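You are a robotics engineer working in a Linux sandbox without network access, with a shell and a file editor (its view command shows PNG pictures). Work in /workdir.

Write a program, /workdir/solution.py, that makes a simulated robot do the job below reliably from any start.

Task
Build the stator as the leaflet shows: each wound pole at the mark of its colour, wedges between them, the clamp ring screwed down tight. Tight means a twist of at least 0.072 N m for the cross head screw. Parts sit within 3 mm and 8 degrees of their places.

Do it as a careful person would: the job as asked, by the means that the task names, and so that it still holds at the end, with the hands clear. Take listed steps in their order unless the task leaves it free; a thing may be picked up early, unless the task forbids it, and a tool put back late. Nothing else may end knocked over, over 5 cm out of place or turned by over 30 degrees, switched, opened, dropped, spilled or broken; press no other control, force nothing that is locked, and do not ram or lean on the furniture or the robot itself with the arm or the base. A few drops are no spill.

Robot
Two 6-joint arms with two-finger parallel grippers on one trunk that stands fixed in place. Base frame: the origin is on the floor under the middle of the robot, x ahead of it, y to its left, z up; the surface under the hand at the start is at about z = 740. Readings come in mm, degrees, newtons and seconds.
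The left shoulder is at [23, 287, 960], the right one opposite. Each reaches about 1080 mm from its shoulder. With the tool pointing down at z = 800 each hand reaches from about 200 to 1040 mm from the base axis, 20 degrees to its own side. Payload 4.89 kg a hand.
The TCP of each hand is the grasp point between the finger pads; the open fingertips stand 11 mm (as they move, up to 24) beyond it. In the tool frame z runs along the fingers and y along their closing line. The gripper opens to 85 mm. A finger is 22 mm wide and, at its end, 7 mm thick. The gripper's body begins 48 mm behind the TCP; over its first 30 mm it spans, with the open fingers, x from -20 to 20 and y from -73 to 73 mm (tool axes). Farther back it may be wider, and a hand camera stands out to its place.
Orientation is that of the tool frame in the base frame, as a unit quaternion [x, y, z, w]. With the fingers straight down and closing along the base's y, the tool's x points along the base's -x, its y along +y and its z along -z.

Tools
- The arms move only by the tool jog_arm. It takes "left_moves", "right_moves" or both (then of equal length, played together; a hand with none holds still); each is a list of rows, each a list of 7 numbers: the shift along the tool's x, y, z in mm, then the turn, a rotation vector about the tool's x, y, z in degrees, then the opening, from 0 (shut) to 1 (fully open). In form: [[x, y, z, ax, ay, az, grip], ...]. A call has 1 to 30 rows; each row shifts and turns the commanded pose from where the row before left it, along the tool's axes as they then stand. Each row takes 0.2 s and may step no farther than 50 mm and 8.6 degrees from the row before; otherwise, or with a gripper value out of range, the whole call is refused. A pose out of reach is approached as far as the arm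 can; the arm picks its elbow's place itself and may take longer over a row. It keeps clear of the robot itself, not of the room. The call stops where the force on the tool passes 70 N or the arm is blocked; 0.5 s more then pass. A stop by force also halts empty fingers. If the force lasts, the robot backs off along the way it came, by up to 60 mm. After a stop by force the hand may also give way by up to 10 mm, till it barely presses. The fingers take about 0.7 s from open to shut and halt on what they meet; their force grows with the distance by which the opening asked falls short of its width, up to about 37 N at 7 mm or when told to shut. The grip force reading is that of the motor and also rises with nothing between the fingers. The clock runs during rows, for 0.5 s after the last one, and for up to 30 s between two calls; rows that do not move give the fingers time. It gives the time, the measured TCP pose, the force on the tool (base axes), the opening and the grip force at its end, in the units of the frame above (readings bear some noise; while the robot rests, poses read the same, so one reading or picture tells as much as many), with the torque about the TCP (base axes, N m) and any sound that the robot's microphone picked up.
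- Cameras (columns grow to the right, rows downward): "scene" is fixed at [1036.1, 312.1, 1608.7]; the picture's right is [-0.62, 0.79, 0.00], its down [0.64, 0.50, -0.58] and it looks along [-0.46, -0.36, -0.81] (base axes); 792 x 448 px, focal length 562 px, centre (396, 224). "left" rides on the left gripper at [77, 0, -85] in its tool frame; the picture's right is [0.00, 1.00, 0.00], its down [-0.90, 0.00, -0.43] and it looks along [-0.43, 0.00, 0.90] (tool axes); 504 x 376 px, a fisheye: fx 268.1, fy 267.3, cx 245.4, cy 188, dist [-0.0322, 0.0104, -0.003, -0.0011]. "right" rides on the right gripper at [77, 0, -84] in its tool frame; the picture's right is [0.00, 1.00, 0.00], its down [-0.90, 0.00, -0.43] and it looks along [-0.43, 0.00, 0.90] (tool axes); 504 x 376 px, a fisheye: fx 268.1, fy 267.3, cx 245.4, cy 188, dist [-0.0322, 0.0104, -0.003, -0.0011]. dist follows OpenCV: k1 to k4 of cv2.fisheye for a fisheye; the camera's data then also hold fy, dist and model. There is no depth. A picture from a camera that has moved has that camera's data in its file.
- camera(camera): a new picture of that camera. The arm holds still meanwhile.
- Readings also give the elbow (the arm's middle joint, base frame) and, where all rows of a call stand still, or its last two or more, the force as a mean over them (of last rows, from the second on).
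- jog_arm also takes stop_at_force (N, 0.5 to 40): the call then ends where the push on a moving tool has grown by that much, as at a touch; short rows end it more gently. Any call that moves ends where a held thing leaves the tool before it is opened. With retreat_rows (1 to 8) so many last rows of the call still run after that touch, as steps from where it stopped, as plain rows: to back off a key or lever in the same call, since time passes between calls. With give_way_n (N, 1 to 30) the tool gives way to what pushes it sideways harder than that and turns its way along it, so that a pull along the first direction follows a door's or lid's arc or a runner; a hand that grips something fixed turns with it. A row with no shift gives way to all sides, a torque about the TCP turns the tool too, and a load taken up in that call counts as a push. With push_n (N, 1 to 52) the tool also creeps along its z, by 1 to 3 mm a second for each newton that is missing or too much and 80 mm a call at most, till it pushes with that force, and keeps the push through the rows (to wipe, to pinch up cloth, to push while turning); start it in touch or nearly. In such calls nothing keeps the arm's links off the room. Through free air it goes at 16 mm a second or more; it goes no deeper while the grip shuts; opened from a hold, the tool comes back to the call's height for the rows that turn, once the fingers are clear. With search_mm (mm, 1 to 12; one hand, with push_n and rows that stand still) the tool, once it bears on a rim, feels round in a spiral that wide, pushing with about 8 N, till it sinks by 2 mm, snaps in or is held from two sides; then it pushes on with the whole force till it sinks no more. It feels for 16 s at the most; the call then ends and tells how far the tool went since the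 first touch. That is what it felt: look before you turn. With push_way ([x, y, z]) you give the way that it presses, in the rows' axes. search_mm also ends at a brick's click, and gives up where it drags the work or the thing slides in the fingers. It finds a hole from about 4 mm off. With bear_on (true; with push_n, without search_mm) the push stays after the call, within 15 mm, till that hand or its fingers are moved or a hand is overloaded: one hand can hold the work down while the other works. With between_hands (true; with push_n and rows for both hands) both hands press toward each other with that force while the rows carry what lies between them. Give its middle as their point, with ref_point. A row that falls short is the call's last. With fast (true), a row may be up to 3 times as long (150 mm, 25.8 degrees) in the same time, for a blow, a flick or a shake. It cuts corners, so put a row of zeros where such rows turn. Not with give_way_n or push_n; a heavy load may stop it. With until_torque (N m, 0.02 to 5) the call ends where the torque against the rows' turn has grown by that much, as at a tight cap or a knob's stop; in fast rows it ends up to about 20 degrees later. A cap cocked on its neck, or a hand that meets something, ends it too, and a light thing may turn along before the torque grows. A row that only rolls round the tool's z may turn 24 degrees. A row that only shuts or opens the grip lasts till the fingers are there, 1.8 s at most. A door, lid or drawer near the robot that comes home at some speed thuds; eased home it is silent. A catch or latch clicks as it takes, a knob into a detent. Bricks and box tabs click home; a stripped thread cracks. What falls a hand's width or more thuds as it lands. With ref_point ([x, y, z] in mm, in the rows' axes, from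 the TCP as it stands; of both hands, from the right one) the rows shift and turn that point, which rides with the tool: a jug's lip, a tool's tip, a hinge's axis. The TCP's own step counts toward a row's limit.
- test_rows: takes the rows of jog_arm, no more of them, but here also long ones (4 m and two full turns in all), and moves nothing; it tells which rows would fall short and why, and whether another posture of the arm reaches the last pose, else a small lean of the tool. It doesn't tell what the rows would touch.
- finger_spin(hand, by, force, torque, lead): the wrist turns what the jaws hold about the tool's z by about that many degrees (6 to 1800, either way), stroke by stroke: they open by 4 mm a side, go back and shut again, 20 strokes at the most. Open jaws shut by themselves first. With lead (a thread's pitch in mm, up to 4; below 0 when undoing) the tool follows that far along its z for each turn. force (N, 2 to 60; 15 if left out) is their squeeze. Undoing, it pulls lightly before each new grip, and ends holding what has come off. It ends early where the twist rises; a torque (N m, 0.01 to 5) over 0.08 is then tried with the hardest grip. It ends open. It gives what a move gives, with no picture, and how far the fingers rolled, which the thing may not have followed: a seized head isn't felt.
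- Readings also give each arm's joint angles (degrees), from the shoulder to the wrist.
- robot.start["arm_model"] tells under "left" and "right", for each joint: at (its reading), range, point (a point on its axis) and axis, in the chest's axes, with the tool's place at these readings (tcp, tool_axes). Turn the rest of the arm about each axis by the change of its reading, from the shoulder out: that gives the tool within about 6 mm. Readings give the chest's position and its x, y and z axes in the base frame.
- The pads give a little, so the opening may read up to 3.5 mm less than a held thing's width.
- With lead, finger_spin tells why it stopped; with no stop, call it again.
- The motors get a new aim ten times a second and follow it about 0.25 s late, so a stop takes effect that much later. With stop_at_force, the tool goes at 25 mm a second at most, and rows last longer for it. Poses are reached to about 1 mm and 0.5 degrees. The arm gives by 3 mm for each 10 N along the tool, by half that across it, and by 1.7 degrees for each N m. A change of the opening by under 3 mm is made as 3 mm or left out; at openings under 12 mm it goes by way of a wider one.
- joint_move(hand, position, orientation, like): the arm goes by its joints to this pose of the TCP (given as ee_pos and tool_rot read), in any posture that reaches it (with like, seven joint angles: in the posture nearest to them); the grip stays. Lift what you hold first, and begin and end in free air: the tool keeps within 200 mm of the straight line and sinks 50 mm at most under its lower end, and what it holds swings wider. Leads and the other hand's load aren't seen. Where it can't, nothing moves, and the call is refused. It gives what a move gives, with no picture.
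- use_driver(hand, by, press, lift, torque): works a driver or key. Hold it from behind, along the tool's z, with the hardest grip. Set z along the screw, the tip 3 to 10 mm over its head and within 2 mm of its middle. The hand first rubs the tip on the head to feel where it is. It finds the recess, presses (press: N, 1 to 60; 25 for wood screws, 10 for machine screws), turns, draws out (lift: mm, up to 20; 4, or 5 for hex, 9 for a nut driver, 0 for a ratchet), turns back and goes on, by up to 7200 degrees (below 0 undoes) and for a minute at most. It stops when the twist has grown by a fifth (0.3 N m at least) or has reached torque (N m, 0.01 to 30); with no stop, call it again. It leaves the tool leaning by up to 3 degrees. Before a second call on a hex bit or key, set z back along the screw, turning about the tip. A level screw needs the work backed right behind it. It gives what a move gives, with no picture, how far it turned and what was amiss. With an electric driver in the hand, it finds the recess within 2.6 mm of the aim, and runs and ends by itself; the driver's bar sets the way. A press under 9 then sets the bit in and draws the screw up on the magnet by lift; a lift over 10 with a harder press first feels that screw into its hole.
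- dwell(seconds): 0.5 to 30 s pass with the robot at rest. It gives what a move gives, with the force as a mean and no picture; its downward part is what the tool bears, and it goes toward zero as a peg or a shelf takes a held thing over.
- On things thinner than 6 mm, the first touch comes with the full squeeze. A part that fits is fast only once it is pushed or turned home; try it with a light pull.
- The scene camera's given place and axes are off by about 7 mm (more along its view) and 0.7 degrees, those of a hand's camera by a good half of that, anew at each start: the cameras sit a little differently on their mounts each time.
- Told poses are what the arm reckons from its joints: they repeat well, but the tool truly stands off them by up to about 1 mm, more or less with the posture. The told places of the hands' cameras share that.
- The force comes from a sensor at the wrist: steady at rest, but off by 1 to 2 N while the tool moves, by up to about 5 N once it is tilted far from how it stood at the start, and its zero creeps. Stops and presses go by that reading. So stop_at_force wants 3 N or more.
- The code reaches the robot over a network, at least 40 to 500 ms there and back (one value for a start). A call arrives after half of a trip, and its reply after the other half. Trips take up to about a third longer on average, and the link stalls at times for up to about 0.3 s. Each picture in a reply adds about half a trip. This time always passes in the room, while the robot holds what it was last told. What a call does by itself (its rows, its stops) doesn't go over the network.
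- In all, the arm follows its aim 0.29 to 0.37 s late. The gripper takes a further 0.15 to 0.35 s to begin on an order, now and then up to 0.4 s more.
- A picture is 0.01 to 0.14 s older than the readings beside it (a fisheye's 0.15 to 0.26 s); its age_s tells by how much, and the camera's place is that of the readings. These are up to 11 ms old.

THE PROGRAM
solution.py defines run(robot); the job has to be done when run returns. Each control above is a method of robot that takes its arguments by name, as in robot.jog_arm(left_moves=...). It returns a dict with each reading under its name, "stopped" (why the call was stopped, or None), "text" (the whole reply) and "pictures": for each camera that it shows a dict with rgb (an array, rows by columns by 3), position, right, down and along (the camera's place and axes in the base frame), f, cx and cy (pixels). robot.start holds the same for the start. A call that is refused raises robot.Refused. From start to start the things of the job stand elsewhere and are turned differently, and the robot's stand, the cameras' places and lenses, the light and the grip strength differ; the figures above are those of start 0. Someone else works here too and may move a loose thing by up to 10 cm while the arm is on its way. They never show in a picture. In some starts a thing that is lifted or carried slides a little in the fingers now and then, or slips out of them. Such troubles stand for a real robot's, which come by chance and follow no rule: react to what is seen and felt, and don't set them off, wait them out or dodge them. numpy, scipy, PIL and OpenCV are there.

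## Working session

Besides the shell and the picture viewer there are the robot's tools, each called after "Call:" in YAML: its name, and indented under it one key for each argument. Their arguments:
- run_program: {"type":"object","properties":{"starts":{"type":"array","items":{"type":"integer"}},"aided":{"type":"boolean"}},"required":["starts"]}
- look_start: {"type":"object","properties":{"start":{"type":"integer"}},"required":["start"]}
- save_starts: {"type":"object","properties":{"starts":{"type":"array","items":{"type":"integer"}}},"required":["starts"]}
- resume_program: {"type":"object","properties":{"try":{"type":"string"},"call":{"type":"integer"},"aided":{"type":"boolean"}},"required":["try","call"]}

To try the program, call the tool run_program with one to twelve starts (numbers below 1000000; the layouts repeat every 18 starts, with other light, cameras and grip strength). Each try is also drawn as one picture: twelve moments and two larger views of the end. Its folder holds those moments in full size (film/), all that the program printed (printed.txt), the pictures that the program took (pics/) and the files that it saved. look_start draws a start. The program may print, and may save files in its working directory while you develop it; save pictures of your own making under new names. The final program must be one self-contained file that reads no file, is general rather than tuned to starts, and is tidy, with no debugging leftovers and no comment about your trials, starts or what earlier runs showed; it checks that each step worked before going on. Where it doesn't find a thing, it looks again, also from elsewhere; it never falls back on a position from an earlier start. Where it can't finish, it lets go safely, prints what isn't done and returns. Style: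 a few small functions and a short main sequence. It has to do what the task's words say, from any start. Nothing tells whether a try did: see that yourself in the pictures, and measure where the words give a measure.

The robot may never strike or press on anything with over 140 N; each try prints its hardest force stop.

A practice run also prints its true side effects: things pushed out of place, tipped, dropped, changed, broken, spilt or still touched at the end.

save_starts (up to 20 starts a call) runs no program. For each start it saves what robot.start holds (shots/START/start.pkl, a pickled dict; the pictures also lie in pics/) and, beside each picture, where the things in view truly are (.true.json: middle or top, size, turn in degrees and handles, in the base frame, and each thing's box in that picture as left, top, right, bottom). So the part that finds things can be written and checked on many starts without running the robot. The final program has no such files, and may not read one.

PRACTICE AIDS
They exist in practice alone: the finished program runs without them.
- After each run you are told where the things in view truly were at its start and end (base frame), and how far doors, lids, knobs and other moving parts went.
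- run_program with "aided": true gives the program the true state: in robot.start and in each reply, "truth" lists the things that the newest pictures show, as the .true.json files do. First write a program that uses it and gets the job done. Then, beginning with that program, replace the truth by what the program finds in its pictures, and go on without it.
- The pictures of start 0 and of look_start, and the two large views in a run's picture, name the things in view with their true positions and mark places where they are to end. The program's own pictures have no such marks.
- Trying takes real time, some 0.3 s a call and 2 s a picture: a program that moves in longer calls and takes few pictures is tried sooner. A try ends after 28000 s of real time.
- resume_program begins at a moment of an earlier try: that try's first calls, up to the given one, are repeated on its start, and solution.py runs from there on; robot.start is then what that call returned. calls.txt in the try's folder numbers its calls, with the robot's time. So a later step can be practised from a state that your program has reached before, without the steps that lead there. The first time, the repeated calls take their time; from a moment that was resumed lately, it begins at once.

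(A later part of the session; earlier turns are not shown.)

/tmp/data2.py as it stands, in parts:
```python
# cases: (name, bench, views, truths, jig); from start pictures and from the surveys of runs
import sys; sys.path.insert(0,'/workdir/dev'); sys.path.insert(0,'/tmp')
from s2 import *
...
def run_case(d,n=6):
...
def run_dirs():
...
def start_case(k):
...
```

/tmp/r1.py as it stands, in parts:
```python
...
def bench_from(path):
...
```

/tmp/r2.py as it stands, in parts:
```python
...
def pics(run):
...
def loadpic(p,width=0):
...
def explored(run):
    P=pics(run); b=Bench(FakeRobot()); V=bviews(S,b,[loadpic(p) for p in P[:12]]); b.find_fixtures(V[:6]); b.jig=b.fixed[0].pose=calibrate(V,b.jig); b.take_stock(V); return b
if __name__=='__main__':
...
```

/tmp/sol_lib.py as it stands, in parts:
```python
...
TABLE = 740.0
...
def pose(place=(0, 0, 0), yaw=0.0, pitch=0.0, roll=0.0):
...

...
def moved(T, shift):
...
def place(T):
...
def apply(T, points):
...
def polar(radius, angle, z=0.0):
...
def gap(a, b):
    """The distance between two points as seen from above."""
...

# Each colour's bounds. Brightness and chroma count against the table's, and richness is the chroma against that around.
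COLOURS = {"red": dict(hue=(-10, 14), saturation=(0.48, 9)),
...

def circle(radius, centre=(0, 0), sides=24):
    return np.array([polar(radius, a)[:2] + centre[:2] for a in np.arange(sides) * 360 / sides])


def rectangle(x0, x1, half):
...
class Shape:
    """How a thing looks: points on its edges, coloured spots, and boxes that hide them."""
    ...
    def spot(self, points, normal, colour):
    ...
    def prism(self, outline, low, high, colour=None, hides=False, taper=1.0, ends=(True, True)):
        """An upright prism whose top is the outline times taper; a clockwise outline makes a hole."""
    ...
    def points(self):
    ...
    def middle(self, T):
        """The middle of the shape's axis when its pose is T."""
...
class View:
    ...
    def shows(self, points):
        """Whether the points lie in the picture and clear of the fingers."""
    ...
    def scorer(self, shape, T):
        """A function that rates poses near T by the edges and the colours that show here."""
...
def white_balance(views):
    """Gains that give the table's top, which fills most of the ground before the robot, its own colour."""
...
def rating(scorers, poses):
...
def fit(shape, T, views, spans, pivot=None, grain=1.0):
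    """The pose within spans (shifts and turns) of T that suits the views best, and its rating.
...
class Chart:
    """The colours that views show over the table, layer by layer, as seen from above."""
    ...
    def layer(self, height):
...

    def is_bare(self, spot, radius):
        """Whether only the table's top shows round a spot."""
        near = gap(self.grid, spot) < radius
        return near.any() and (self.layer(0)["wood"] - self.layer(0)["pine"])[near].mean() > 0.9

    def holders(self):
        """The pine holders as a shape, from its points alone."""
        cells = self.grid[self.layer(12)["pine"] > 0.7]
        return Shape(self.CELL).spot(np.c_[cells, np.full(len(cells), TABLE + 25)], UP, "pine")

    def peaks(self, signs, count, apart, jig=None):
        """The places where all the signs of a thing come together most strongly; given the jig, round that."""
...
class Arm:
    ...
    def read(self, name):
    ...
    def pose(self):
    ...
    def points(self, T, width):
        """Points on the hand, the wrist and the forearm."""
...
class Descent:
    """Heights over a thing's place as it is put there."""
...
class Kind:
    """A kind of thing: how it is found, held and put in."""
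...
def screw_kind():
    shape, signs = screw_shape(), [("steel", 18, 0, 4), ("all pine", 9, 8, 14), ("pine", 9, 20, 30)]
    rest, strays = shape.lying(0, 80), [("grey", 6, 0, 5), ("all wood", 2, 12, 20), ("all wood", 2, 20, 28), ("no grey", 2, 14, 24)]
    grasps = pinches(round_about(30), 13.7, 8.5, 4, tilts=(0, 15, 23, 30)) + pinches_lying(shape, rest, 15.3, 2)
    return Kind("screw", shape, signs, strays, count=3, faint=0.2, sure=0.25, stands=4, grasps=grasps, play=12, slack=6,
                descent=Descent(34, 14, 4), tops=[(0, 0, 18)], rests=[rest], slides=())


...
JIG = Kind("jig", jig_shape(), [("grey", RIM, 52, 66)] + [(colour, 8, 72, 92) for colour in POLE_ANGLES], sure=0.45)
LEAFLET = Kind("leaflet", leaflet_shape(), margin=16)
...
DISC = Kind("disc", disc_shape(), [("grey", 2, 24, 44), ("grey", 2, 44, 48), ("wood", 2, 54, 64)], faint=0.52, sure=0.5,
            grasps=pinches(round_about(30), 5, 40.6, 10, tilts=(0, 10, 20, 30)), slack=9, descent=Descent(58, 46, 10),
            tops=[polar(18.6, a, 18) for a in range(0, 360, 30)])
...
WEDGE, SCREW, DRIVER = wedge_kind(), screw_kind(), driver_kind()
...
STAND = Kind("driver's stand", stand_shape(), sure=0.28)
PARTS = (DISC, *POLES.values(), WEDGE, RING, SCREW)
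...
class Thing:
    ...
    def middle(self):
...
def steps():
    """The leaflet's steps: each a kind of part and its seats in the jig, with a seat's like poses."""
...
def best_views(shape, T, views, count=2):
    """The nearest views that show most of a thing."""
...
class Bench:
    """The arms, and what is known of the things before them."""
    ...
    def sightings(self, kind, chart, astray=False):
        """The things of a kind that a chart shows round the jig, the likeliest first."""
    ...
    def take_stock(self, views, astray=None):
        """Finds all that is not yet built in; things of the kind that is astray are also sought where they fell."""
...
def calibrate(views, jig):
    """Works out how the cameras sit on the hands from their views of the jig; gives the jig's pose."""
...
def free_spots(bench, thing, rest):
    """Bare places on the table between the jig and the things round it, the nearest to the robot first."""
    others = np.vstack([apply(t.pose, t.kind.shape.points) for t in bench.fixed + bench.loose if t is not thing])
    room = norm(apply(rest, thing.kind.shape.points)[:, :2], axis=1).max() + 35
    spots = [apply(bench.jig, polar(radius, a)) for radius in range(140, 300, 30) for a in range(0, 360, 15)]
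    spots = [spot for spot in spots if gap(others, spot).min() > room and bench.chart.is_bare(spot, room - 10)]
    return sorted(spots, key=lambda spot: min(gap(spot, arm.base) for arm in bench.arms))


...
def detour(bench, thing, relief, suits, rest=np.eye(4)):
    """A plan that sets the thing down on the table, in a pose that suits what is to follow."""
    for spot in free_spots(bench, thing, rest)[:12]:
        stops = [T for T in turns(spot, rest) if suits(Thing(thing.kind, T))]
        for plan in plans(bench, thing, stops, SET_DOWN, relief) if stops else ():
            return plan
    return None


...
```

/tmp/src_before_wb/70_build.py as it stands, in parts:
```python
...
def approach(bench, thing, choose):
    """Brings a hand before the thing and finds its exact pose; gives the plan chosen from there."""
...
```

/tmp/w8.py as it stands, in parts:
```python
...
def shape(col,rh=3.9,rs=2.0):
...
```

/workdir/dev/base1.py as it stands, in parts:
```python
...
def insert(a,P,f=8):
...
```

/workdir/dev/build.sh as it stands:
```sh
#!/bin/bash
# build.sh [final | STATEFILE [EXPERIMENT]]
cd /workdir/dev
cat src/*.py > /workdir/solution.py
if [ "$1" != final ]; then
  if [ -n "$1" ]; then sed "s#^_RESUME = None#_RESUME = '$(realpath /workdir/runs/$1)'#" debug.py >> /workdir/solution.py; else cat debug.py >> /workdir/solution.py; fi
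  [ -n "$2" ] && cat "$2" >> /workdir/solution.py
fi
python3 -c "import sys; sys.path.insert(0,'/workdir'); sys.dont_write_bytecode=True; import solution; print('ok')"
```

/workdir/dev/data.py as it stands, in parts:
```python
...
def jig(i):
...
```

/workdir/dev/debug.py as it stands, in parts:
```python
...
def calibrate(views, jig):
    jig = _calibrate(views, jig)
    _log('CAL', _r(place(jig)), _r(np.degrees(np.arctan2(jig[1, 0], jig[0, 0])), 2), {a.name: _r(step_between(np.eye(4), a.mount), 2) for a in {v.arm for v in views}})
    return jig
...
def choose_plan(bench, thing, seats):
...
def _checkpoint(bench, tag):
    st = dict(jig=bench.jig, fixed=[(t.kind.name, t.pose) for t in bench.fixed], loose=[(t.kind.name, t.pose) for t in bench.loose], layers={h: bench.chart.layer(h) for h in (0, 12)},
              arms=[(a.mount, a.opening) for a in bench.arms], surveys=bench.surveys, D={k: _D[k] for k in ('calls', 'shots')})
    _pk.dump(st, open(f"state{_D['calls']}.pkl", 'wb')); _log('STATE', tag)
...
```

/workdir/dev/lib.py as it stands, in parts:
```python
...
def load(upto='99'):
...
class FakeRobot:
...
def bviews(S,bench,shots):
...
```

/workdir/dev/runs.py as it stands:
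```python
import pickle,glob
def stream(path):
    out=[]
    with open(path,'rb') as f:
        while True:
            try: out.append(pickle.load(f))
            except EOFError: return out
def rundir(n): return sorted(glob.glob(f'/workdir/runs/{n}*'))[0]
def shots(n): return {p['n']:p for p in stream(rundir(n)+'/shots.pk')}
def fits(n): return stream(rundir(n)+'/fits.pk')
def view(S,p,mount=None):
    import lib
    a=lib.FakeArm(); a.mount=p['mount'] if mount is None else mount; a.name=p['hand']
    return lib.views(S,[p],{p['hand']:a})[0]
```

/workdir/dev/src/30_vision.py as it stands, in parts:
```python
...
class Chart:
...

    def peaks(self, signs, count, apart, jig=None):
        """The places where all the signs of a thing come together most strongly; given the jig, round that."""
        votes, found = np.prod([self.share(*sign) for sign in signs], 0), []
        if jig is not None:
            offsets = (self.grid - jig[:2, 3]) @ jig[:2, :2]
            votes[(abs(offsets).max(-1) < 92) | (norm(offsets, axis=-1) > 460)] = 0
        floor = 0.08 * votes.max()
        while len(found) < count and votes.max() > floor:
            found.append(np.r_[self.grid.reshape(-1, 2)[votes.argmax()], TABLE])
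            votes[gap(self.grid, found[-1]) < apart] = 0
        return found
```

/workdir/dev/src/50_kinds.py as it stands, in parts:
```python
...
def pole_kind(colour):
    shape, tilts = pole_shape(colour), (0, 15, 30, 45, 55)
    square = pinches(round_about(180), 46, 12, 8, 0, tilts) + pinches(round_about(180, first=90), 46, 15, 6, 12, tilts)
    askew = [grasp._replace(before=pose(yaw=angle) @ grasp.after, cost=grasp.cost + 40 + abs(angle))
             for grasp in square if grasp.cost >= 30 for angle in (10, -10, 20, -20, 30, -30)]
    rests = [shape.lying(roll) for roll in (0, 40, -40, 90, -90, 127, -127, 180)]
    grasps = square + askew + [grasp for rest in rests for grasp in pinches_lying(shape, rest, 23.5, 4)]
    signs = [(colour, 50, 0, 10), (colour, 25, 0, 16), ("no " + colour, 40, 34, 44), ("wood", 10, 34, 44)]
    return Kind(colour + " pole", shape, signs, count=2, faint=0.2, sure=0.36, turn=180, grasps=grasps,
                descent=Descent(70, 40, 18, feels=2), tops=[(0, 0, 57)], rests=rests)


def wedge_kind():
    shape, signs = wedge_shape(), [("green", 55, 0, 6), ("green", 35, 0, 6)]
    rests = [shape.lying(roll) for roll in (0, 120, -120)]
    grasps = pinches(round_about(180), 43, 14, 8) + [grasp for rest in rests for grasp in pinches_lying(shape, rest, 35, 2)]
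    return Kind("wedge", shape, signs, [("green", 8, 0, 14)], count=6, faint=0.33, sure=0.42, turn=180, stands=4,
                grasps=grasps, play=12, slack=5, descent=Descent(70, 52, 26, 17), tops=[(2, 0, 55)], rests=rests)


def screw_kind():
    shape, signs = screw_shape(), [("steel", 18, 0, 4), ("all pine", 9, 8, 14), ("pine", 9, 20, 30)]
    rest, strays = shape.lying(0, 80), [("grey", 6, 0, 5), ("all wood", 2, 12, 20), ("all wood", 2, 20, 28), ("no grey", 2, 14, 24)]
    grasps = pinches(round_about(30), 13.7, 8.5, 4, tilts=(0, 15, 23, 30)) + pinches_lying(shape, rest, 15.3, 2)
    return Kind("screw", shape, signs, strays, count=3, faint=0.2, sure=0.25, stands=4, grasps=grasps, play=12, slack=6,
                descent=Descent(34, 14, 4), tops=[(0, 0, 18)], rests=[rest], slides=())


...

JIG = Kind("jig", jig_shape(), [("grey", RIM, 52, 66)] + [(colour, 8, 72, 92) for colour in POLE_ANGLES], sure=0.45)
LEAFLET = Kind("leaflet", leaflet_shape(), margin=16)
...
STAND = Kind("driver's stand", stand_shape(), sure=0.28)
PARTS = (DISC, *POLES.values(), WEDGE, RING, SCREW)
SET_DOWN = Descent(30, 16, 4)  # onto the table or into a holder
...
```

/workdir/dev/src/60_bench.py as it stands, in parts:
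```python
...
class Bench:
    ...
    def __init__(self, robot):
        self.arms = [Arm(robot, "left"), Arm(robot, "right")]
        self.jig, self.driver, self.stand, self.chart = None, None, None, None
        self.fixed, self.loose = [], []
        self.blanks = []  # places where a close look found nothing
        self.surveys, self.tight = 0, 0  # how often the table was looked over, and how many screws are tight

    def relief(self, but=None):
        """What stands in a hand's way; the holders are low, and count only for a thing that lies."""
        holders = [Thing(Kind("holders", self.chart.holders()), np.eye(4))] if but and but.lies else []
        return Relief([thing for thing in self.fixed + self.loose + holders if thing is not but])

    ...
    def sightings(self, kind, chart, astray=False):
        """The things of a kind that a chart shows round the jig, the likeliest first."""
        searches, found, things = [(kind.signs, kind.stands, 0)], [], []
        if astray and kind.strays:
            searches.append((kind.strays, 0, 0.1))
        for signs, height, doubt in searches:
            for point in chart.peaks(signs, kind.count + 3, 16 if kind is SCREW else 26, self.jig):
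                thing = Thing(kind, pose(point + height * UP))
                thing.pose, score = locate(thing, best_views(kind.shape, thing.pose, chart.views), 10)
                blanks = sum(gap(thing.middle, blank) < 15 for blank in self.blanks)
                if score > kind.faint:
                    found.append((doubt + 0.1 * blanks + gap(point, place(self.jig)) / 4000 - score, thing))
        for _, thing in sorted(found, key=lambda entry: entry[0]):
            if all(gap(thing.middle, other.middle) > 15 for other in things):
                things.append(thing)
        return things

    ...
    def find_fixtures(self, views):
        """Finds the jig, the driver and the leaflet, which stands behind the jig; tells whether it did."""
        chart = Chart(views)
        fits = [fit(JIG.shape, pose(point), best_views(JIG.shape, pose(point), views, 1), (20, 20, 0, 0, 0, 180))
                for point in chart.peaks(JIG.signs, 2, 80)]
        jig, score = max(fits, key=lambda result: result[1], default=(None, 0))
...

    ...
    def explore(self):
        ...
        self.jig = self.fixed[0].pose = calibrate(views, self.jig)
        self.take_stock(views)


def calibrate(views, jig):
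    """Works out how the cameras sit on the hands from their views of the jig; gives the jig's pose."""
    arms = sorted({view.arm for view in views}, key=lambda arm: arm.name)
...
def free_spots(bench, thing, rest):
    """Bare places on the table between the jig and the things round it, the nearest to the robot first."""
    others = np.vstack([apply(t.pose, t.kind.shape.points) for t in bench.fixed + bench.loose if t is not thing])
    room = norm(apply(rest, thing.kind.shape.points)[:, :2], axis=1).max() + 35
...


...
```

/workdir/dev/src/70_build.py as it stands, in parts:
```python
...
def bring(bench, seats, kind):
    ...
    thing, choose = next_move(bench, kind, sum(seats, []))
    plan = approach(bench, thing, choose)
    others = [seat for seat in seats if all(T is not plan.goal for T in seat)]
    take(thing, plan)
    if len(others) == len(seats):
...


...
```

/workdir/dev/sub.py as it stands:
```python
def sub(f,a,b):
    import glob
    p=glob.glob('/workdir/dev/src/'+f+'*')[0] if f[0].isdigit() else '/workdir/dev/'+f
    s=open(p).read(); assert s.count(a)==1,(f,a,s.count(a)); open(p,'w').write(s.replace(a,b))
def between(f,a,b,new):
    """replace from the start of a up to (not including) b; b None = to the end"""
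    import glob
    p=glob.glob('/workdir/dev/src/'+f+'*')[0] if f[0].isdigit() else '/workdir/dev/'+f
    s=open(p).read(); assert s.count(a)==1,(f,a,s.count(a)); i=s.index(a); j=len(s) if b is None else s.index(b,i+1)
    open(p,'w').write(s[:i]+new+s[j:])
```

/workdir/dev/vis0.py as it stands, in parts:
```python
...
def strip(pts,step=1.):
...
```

View /tmp/m.png

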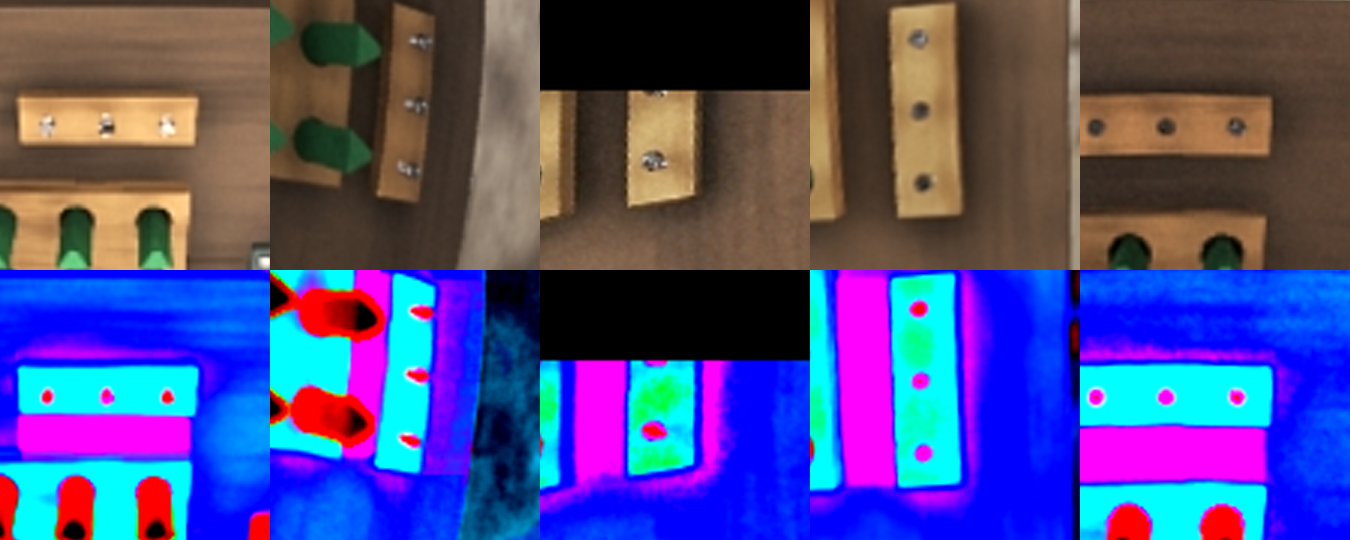

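```bash
cd /workdir/dev; cat > /tmp/p4.py <<'E'
import sys; sys.path.insert(0,'/workdir/dev')
from sub import *
between('20','# Each colour','def circle','''# Each colour's bounds. Brightness and chroma count against the table's; richness is the chroma against that around.
LIT = (0.18, 99)
COLOURS = {"red": dict(hue=(-10, 14), saturation=(0.48, 9), brightness=LIT),
           "yellow": dict(hue=(39, 65), saturation=(0.45, 9), brightness=LIT),
           "blue": dict(hue=(204, 248), saturation=(0.33, 9), brightness=LIT),
           "green": dict(hue=(105, 165), saturation=(0.3, 9), brightness=LIT),
           "wood": dict(hue=(13, 39), saturation=(0.23, 0.72), brightness=LIT),
           "pine": dict(hue=(20, 58), saturation=(0.25, 0.8), brightness=(1.25, 99), chroma=(1.35, 99)),
           "grey": dict(saturation=(-9, 0.23), brightness=LIT),
           "steel": dict(richness=(-9, 0.62)),
           "dark": dict(saturation=(-9, 0.42), brightness=(-9, 0.75))}
BLUR = dict(hue=6, saturation=0.1, brightness=0.35, chroma=0.6, richness=0.3)  # of those bounds


''')
sub('50','''[("steel", 18, 0, 4), ("all pine", 9, 8, 14), ("pine", 9, 20, 30)]''','''[("steel", 15, 0, 4), ("pine", 9, 8, 14), ("no steel", 9, 9, 15), ("no green", 20, 0, 20)]''')
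sub('50','descent=Descent(58, 46, 10),','descent=Descent(58, 46, 10, 5),')
between('30','    def is_bare','    def holders','''    def is_bare(self, spot, radius):
        """Whether only the table's top shows round a spot."""
        near = gap(self.grid, spot) < radius
        return near.any() and self.layer(0)["wood"][near].mean() > 0.88 and (self.layer(0)["pine"][near] > 0.8).mean() < 0.02

''')
sub('60','.max() + 35','.max() + 25')
sub('60','bench.chart.is_bare(spot, room - 10)','bench.chart.is_bare(spot, room - 5)')
sub('60','free_spots(bench, thing, rest)[:12]','free_spots(bench, thing, rest)[:20]')
E
python3 /tmp/p4.py; cat > /tmp/s9.py <<'E'
from data2 import *
import sol_lib
NAMES={'disc':'insulating disc','red pole':'red wound','yellow pole':'yellow wound','blue pole':'blue wound','wedge':'slot wedge','clamp ring':'clamp ring','screw':'cross head','driver':'cross screwdriver'}
_loc=locate; SC=[]
def loc(g,v,s):
    T,sc=_loc(g,v,s); SC.append((g.kind.shape.middle(T),sc)); return T,sc
sol_lib.locate=loc
def check(name,b,V,L,jig):
    msg=[]; ch=Chart(V); shown=max(v.shows(apply(jig,JIG.shape.edges[::6,:3])).mean() for v in V)
    fits=[fit(JIG.shape,pose(p),best_views(JIG.shape,pose(p),V,1),(20,20,0,0,0,180)) for p in ch.peaks(JIG.signs,2,80)]
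    T,s=max(fits,key=lambda r:r[1],default=(np.eye(4),0)); ok=gap(place(T),place(jig))<40 and T[:3,0]@jig[:3,0]>0.98
    msg.append(f'jig {s:.2f}'+('' if ok else f' WRONG(shown {shown:.2f})'))
    b.jig=calibrate(V,T) if ok else jig; ch=Chart(V)
    for kind in (*PARTS,DRIVER):
        SC.clear(); found=b.sightings(kind,ch)[:kind.count]
        truth=[np.array(t['centre']) for t in L if NAMES[kind.name] in t['name']]; sc=[]
        for c in truth:
            r=kind.shape.points[:,:2].max()+5; P=np.array([c+polar(r,a) for a in range(0,360,45)])
            d=[norm(place(v.camera)-c) for v in V if v.shows(P).all()]
            if not d or min(d)>520: continue
            hit=[t for t in found if gap(t.middle,c)<16]; s=max([s for m,s in SC if gap(m,c)<16],default=0)
            sc.append(s)
            if not hit: msg.append(f'MISS {kind.name} {c[:2].round()} d{min(d):.0f} s{s:.2f}')
            elif hit[0].lies: msg.append(f'LIES {kind.name} {c[:2].round()} s{s:.2f}')
        if sc: msg.append(f'{kind.name[:4]} {min(sc):.2f}')
    print(name,' | '.join(msg),flush=True)
if __name__=='__main__':
    if sys.argv[1]=='r':
        for d in run_dirs():
            c=run_case(d,12)
            if c: check(*c)
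    else:
        for k in eval(sys.argv[1]): check(*start_case(k))
E
cd /tmp; python3 -c "
import sys; sys.path.insert(0,'/workdir/dev')
import lib; lib.load('60')"; sed -i 's/^S=load(.60.); from sol_lib/import os\nif os.environ.get("NOLOAD"): sys.path.insert(0,"\/tmp"); import sol_lib as S\nelse: S=load("60")\nfrom sol_lib/' /tmp/s2.py; (NOLOAD=1 OMP_NUM_THREADS=1 python3 s9.py "range(3000,3050)" > o1.txt 2>&1 &  NOLOAD=1 OMP_NUM_THREADS=1 python3 s9.py "range(3050,3100)" > o2.txt 2>&1; wait); cat o1.txt o2.txt | grep -E 'MISS|LIES|WRONG|Error' | cut -c1-250
```

```text
Still running in the background as job /tmp/bash_jobs.1000/c94374210b54 (pid 17382).
```

```bash
cd /tmp; wc -l o1.txt o2.txt; cat o1.txt o2.txt | grep -E 'MISS|LIES|WRONG|Error' | cut -c1-250
```

```text
  33 o1.txt
  34 o2.txt
  67 total
3010 jig 0.48 | red  0.35 | yell 0.31 | blue 0.31 | wedg 0.40 | MISS screw [ 675. -244.] d364 s0.17 | scre 0.17
3012 jig 0.08 WRONG(shown 0.54) | blue 0.29 | MISS wedge [ 794. -300.] d490 s0.32 | MISS wedge [ 794. -350.] d486 s0.33 | wedg 0.32
3015 jig 0.10 WRONG(shown 0.66) | red  0.25 | MISS yellow pole [697. 119.] d392 s0.20 | MISS yellow pole [692.  62.] d405 s0.17 | yell 0.17 | blue 0.20 | MISS wedge [ 794. -300.] d504 s0.32 | wedg 0.32 | MISS screw [ 675. -244.] d468 s0.18 | scre 0.1
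3017 jig 0.53 | red  0.32 | yell 0.22 | blue 0.30 | MISS screw [ 675. -144.] d506 s0.19 | scre 0.19
3020 jig 0.44 | red  0.40 | wedg 0.41 | clam 0.67 | MISS screw [484.  25.] d417 s0.25 | scre 0.25
3030 jig 0.58 | red  0.31 | MISS yellow pole [802. 149.] d422 s0.26 | yell 0.26 | blue 0.46 | wedg 0.37 | clam 0.77 | scre 0.24
3032 jig 0.11 WRONG(shown 0.60) | red  0.45 | yell 0.31 | blue 0.33 | wedg 0.39 | scre 0.22
3050 jig 0.11 WRONG(shown 0.57) | red  0.36 | yell 0.24 | blue 0.32 | wedg 0.42
3051 jig 0.09 WRONG(shown 0.59) | red  0.36 | yell 0.26 | wedg 0.40 | scre 0.31
3053 jig 0.59 | red  0.29 | yell 0.23 | blue 0.25 | wedg 0.42 | MISS screw [ 675. -144.] d463 s0.18 | MISS screw [ 675. -180.] d461 s0.19 | scre 0.18
3057 jig 0.56 | MISS yellow pole [844.  37.] d507 s0.00 | yell 0.00 | wedg 0.39 | scre 0.29
3059 jig 0.66 | red  0.35 | yell 0.22 | wedg 0.34 | MISS screw [506.  75.] d389 s0.18 | scre 0.18
3062 jig 0.43 | red  0.36 | yell 0.24 | MISS blue pole [706. 145.] d435 s0.24 | blue 0.24 | wedg 0.38 | scre 0.31
3064 jig 0.10 WRONG(shown 0.52) | red  0.28 | yell 0.25 | blue 0.28 | wedg 0.38 | scre 0.21
3066 jig 0.18 WRONG(shown 0.53) | red  0.26 | MISS yellow pole [802. 149.] d493 s0.18 | yell 0.18 | MISS blue pole [824. 250.] d513 s0.22 | blue 0.22 | wedg 0.39 | scre 0.23
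3068 jig 0.12 WRONG(shown 0.56) | red  0.30 | yell 0.23 | blue 0.28 | MISS wedge [ 744. -300.] d431 s0.29 | MISS wedge [ 744. -350.] d434 s0.28 | MISS wedge [ 794. -300.] d460 s0.00 | MISS wedge [ 794. -350.] d463 s0.31 | wedg 0.00
3069 jig 0.14 WRONG(shown 0.43) | disc 0.71 | red  0.39 | yell 0.26 | blue 0.30 | wedg 0.41 | scre 0.29
3071 jig 0.42 WRONG(shown 0.64) | red  0.40 | yell 0.28 | blue 0.28 | wedg 0.42
3080 jig 0.35 | red  0.29 | yell 0.21 | blue 0.21 | wedg 0.38 | scre 0.24 | MISS driver [927. 194.] d497 s0.00 | driv 0.00
```

```bash
cd /tmp; cat o1.txt o2.txt | grep -E '^30(3[3-9]|4.|8[4-9]|9.)' | grep -E 'MISS|LIES|Error' | cut -c1-200; python3 - <<'E'
import re,collections,numpy as np
D=collections.defaultdict(list)
for l in list(open('/tmp/o1.txt'))+list(open('/tmp/o2.txt')):
    for p in l[5:].split(' | '):
        m=re.fullmatch(r'(\w+) +([\d.]+)',p.strip())
        if m: D[m.group(1)].append(float(m.group(2)))
for k,v in D.items(): print(k,len(v),np.percentile(v,[0,3,10,50,90]).round(2))
E
(NOLOAD=1 OMP_NUM_THREADS=1 python3 s9.py r > o3.txt 2>&1 &) ; sleep 1
```

```text
3038 jig 0.59 | wedg 0.33 | clam 0.85 | MISS screw [520.  25.] d411 s0.16 | MISS screw [484.  25.] d406 s0.18 | scre 0.16
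3044 jig 0.51 | red  0.27 | yell 0.22 | MISS blue pole [706. 145.] d430 s0.23 | blue 0.23 | wedg 0.37 | scre 0.29
3046 jig 0.36 | red  0.30 | yell 0.22 | blue 0.24 | wedg 0.40 | MISS screw [ 675. -244.] d423 s0.19 | scre 0.19
3084 jig 0.09 WRONG(shown 0.53) | red  0.28 | yell 0.21 | blue 0.35 | wedg 0.43 | MISS screw [ 675. -280.] d405 s0.18 | scre 0.18
3099 jig 0.54 | red  0.34 | MISS wedge [450. -45.] d459 s0.33 | wedg 0.33 | scre 0.24
jig 88 [0.33 0.35 0.41 0.59 0.71]
red 87 [0.25 0.27 0.29 0.39 0.45]
yell 53 [0.   0.18 0.22 0.28 0.39]
blue 35 [0.2  0.21 0.23 0.3  0.41]
wedg 98 [0.   0.33 0.36 0.43 0.49]
scre 94 [0.16 0.18 0.21 0.3  0.36]
clam 23 [0.62 0.65 0.71 0.79 0.85]
disc 21 [0.7  0.7  0.71 0.76 0.82]
driv 1 [0. 0. 0. 0. 0.]
```

```bash
cd /tmp; cat > /tmp/s10.py <<'E'
from data2 import *
import collections
D=collections.defaultdict(list); SH={k.name:k.shape for k in (*PARTS,JIG,DRIVER,LEAFLET,STAND)}
for d in sorted(glob.glob('/workdir/runs/028*')+glob.glob('/workdir/runs/031*')):
    P={p['n']:p for p in runs.stream(d+'/shots.pk')}; b=Bench(FakeRobot()); V=bviews(S,b,[P[i] for i in range(6)])
    for a in b.arms: a.gains=white_balance([v for v in V if v.arm is a])
    for f in runs.stream(d+'/fits.pk'):
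        if len(f['pics'])==1 and ('approach' in f['who'] or 'find_stand' in f['who']) and f['name'] in SH:
            v=bviews(S,b,[P[f['pics'][0]]])[0]; v.arm.mount=f['mount']; sc=v.scorer(SH[f['name']],f['R']); e,l,c,n=sc(f['R'][None])[0]
            D[f['name']].append((f['s'],rating([sc],f['R'][None])[0],c/max(n,1),e/(l+20)))
for k,v in D.items():
    v=np.array(v); print(k,len(v),*[np.percentile(v[:,i],[0,10,50]).round(2) for i in range(4)])
E
NOLOAD=1 OMP_NUM_THREADS=1 python3 s10.py; cat o3.txt | cut -c1-220
```

```text
disc 17 [0.72 0.74 0.8 ] [0.62 0.73 0.8 ] [0.45 0.87 0.99] [0.62 0.65 0.72]
red pole 27 [0.52 0.53 0.59] [0.49 0.53 0.57] [0.67 0.81 0.85] [0.4  0.42 0.46]
yellow pole 33 [0.05 0.07 0.57] [0.05 0.07 0.54] [0.   0.   0.45] [0.08 0.1  0.56]
blue pole 68 [0.19 0.22 0.47] [0.19 0.22 0.47] [0.22 0.29 0.56] [0.12 0.17 0.43]
wedge 80 [0.53 0.56 0.62] [0.52 0.57 0.63] [0.83 0.93 0.96] [0.39 0.41 0.49]
clamp ring 13 [0.18 0.71 0.77] [0.18 0.71 0.77] [0.38 0.96 1.  ] [0.1  0.59 0.67]
screw 41 [0.16 0.21 0.34] [0.04 0.19 0.34] [0.   0.95 1.  ] [0.05 0.16 0.27]
driver 41 [0.11 0.14 0.43] [0.11 0.13 0.43] [0.23 0.35 0.88] [0.02 0.03 0.23]
driver's stand 11 [0.39 0.4  0.42] [0.4  0.4  0.43] [0. 0. 0.] [0.57 0.57 0.61]
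021_start1 jig 0.62 | disc 0.85 | red  0.49 | yell 0.52 | blue 0.40 | wedg 0.48 | clam 0.78 | scre 0.30 | driv 0.53
```

```bash
cd /workdir/dev; cat > /tmp/p5.py <<'E'
import sys; sys.path.insert(0,'/workdir/dev')
from sub import *
sub('30','''        """The places where all the signs of a thing come together most strongly; given the jig, round that."""''',
 '''        """The places where all the signs of a thing come together best, and how well; given the jig, round that."""''')
sub('30','''        floor = 0.08 * votes.max()
        while len(found) < count and votes.max() > floor:
            found.append(np.r_[self.grid.reshape(-1, 2)[votes.argmax()], TABLE])
            votes[gap(self.grid, found[-1]) < apart] = 0
''','''        votes /= votes.max() + 1e-9
        while len(found) < count and votes.max() > 0.08:
            point = np.r_[self.grid.reshape(-1, 2)[votes.argmax()], TABLE]
            found.append((point, votes.max()))
            votes[gap(self.grid, point) < apart] = 0
''')
sub('60','for point in chart.peaks(signs,','for point, strength in chart.peaks(signs,')
sub('60','gap(point, place(self.jig)) / 4000 - score, thing))','gap(point, place(self.jig)) / 4000 - score - 0.15 * strength, thing))')
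sub('60','for point in chart.peaks(JIG.signs, 2, 80)','for point, _ in chart.peaks(JIG.signs, 2, 80)')
sub('60','# places where a close look found nothing','# places that were tried, and where nothing should be left')
sub('70','''    plan = approach(bench, thing, choose)
    others''','''    plan = approach(bench, thing, choose)
    bench.blanks.append(thing.middle)
    others''')
sub('50','count=2, faint=0.2,','count=2, faint=0.15,')
sub('50','count=6, faint=0.33','count=6, faint=0.27')
sub('50','count=3, faint=0.2,','count=3, faint=0.13,')
sub('50','POLE_ANGLES], sure=0.45)','POLE_ANGLES], sure=0.4)')
E
python3 /tmp/p5.py; sleep 420; cat /tmp/o3.txt | cut -c1-200
```

```text
021_start1 jig 0.62 | disc 0.85 | red  0.49 | yell 0.52 | blue 0.40 | wedg 0.48 | clam 0.78 | scre 0.30 | driv 0.53
021_start4 jig 0.80 | disc 0.84 | red  0.57 | yell 0.40 | blue 0.35 | wedg 0.54 | clam 0.81 | scre 0.31 | driv 0.57
028_start2 jig 0.78 | disc 0.83 | red  0.54 | yell 0.52 | blue 0.36 | wedg 0.54 | clam 0.69 | scre 0.27
026_start5 jig 0.61 | disc 0.79 | red  0.49 | yell 0.44 | blue 0.37 | wedg 0.49 | clam 0.73 | scre 0.29 | driv 0.36
027_start0 jig 0.74 | disc 0.87 | red  0.47 | yell 0.41 | blue 0.38 | wedg 0.56 | clam 0.60 | scre 0.23 | driv 0.47
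027_start10 jig 0.69 | disc 0.88 | red  0.53 | yell 0.44 | blue 0.45 | wedg 0.46 | clam 0.76 | scre 0.26
027_start11 jig 0.73 | disc 0.75 | red  0.51 | yell 0.36 | blue 0.36 | wedg 0.50 | clam 0.72 | scre 0.32 | driv 0.51
027_start12 jig 0.80 | disc 0.82 | red  0.59 | yell 0.43 | blue 0.40 | wedg 0.53 | clam 0.78 | scre 0.34
028_start13 jig 0.68 | disc 0.82 | red  0.53 | yell 0.43 | blue 0.28 | wedg 0.46 | clam 0.79 | scre 0.30
028_start14 jig 0.76 | disc 0.85 | red  0.55 | yell 0.52 | blue 0.39 | wedg 0.50 | clam 0.80 | scre 0.32 | driv 0.50
028_start15 jig 0.78 | disc 0.87 | red  0.55 | yell 0.40 | blue 0.42 | wedg 0.49 | clam 0.80 | scre 0.29 | driv 0.49
027_start3 jig 0.75 | disc 0.92 | red  0.52 | yell 0.40 | blue 0.31 | wedg 0.52 | clam 0.66 | scre 0.29 | driv 0.54
```

```bash
pkill -f s9.py; cd /workdir/dev; sed -i 's/arms=\[(a.mount, a.opening) for a in bench.arms\]/arms=[(a.mount, a.opening) for a in bench.arms], gains=[a.gains for a in bench.arms], blanks=bench.blanks/; s/^        for a, (m, o) in zip(bench.arms, st\[.arms.\]): a.mount, a.opening = m, o/&\n        for a, g in zip(bench.arms, st.get("gains", [])): a.gains = g\n        bench.blanks = st.get("blanks", [])/' debug.py; sed -i "s/{a.name: _r(step_between(np.eye(4), a.mount), 2) for/{a.name: _r(step_between(np.eye(4), a.mount), 2) + _r(a.gains, 2) for/" debug.py
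cd /tmp; sed -i 's/for p in ch.peaks(JIG.signs/for p,_ in ch.peaks(JIG.signs/' s9.py; sed -i 's/V=bviews(S,b,\[loadpic(p) for p in P\[:12\]\]);/&\n    for a in b.arms: a.gains=white_balance([v for v in V[:6] if v.arm is a])\n   /' r2.py; cd /workdir; (OMP_NUM_THREADS=1 python3 /tmp/r2.py 037_start2006 037_start2007 | cut -c1-10 & sleep 3; OMP_NUM_THREADS=1 python3 /tmp/r2.py 037_start2009 037_start2004 | grep -o "('screw.*"; wait); cat > /tmp/r6.py <<'E'
import sys; sys.path.insert(0,'/workdir/dev'); sys.path.insert(0,'/tmp')
from r1 import *
for run in sys.argv[1:]:
    b=bench_from(f'/tmp/{run}.pkl'); th=[t for t in b.loose if t.kind is DISC][0]
    seats=[b.jig@T for T in next(steps())[1][0]]; p=choose_plan(b,th,seats); print(run,p and (p.arm.name,p.grasp.cost,place(p.goal).round()),[s[:2].round().tolist() for s in free_spots(b,th,np.eye(4))])
E
OMP_NUM_THREADS=1 python3 /tmp/r6.py 037_start2004 037_start2006 037_start2007 037_start2009
```

```text
[('jig', [
[('jig', [
('screw', [673.0, -144.0, 744.0], 0.0), ('screw', [674.0, -181.0, 744.0], 0.0), ('screw', [674.0, -217.0, 744.0], 0.0)]
('screw', [674.0, -245.0, 744.0], 0.0), ('screw', [673.0, -282.0, 744.0], 0.0), ('screw', [673.0, -320.0, 744.0], 0.0)]
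037_start2004 ('left', 20.0, array([866., -90., 748.])) [[643.0, -149.0], [672.0, -141.0]]
037_start2006 ('right', 20.0, array([865., -90., 748.])) [[672.0, -141.0], [1070.0, -295.0]]
037_start2007 ('left', 20.0, array([866., -90., 748.])) []
037_start2009 ('left', 10.0, array([864.,  10., 748.])) [[642.0, -50.0], [671.0, -42.0]]
```

```bash
cd /tmp; cat > /tmp/r4.py <<'E'
from data2 import *
import r2
ims=[]
def show(name,V):
    L=Chart(V).layer(0); im=np.dstack([L['wood'],L['pine'],L['pine']>0.8]); im=(np.clip(im,0,1)*255).astype(np.uint8)
    im=cv2.resize(np.ascontiguousarray(im.transpose(1,0,2)[::-1,::-1]),None,fx=1.2,fy=1.2); cv2.putText(im,name,(2,12),0,.4,(0,255,255)); ims.append(im)
for run in ('037_start2004','037_start2005','037_start2006','037_start2007','037_start2009'):
    b=Bench(FakeRobot()); V=bviews(S,b,[r2.loadpic(p) for p in r2.pics(run)[:12]])
    for a in b.arms: a.gains=white_balance([v for v in V[:6] if v.arm is a])
    show(run,V)
for k in (3002,3094,3064,3034,3033,3097,3057,3069,3080,3083): show(str(k),start_case(k)[2])
cv2.imwrite('/tmp/m.png',np.vstack([np.hstack(ims[i:i+5]) for i in (0,5,10)])[...,::-1])
E
OMP_NUM_THREADS=1 python3 r4.py
```

```text
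(no output)
```

View /tmp/m.png

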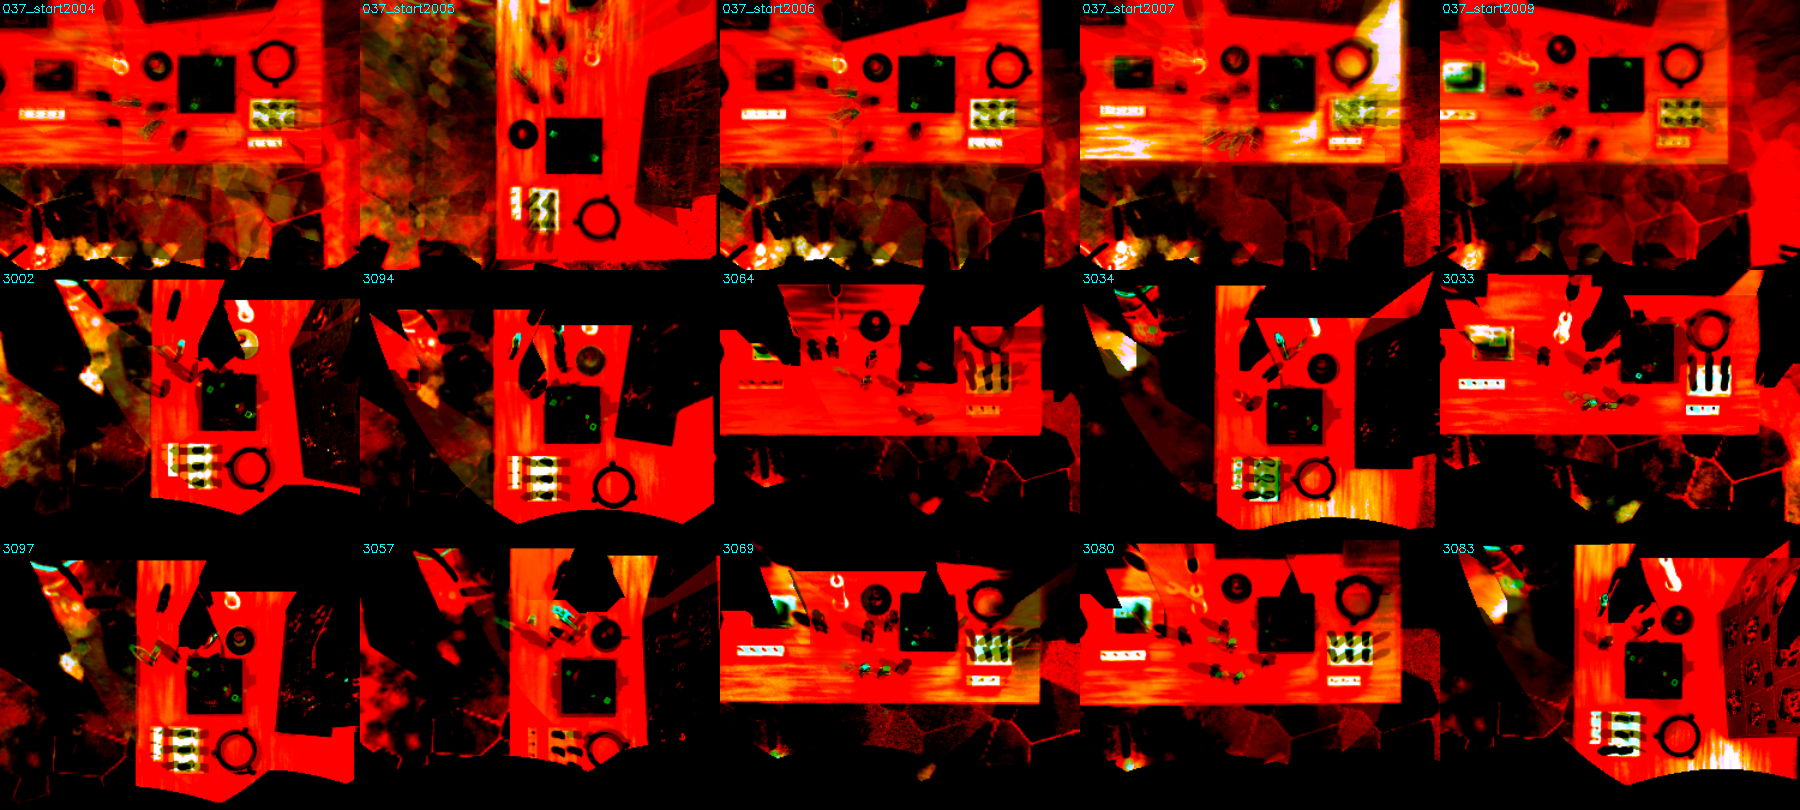

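```bash
cd /workdir/dev; cat > /tmp/p6.py <<'E'
import sys; sys.path.insert(0,'/workdir/dev')
from sub import *
between('30','    def is_bare','    def peaks','''    def is_bare(self, spot, radius):
        """Whether only the table's top shows round a spot."""
        near = gap(self.grid, spot) < radius
        return near.any() and self.layer(0)["wood"][near].mean() > 0.88

''')
sub('50','''PARTS = (DISC''','''HOLDERS = {kind: Kind("holder", Shape(4).prism(rectangle(-half, half, half), 0, height, "pine"))
           for kind, half, height in ((WEDGE, 25, 25), (SCREW, 18, 9))}  # as much of one as goes with each part
PARTS = (DISC''')
sub('60','''        self.fixed, self.loose = [], []
''','''        self.fixed, self.loose, self.holders = [], [], []
''')
sub('60','''[Thing(Kind("holders", self.chart.holders()), np.eye(4))] if but and but.lies else []''','''self.holders if but and but.lies else []''')
sub('60','''        self.take_stock(views)

''','''        self.take_stock(views)
        self.holders = [Thing(HOLDERS[thing.kind], moved(self.jig, (place(thing.pose) - place(self.jig)) * (1, 1, 0)))
                        for thing in self.loose if thing.kind in HOLDERS]

''')
sub('60','for t in bench.fixed + bench.loose if t is not thing','for t in bench.fixed + bench.loose + bench.holders if t is not thing')
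E
python3 /tmp/p6.py; python3 - <<'E'
s=open('/workdir/dev/debug.py').read()
s=s.replace("blanks=bench.blanks,","blanks=bench.blanks, holders=[(t.kind is HOLDERS[WEDGE], t.pose) for t in bench.holders],")
s=s.replace('''        bench.blanks = st.get("blanks", [])''','''        bench.blanks = st.get("blanks", []); bench.holders = [Thing(HOLDERS[WEDGE if w else SCREW], T) for w, T in st.get("holders", [])]''')
open('/workdir/dev/debug.py','w').write(s)
E
grep -c holders debug.py; ./build.sh; OMP_NUM_THREADS=1 python3 /tmp/r6.py 037_start2004 037_start2006 037_start2007 037_start2009; for k in 3002 3094 3064 3034 3033 3057; do echo -n "$k:$((k%18)) "; done
```

```text
2
ok
037_start2004 ('left', 20.0, array([866., -90., 748.])) [[643.0, -149.0], [672.0, -141.0]]
037_start2006 ('right', 20.0, array([865., -90., 748.])) [[672.0, -141.0], [1070.0, -295.0]]
037_start2007 ('left', 20.0, array([866., -90., 748.])) [[644.0, -150.0], [673.0, -142.0], [666.0, -90.0], [696.0, -90.0]]
037_start2009 ('left', 10.0, array([864.,  10., 748.])) [[642.0, -50.0], [671.0, -42.0]]
3002:14 3094:16 3064:4 3034:10 3033:9 3057:15 
```

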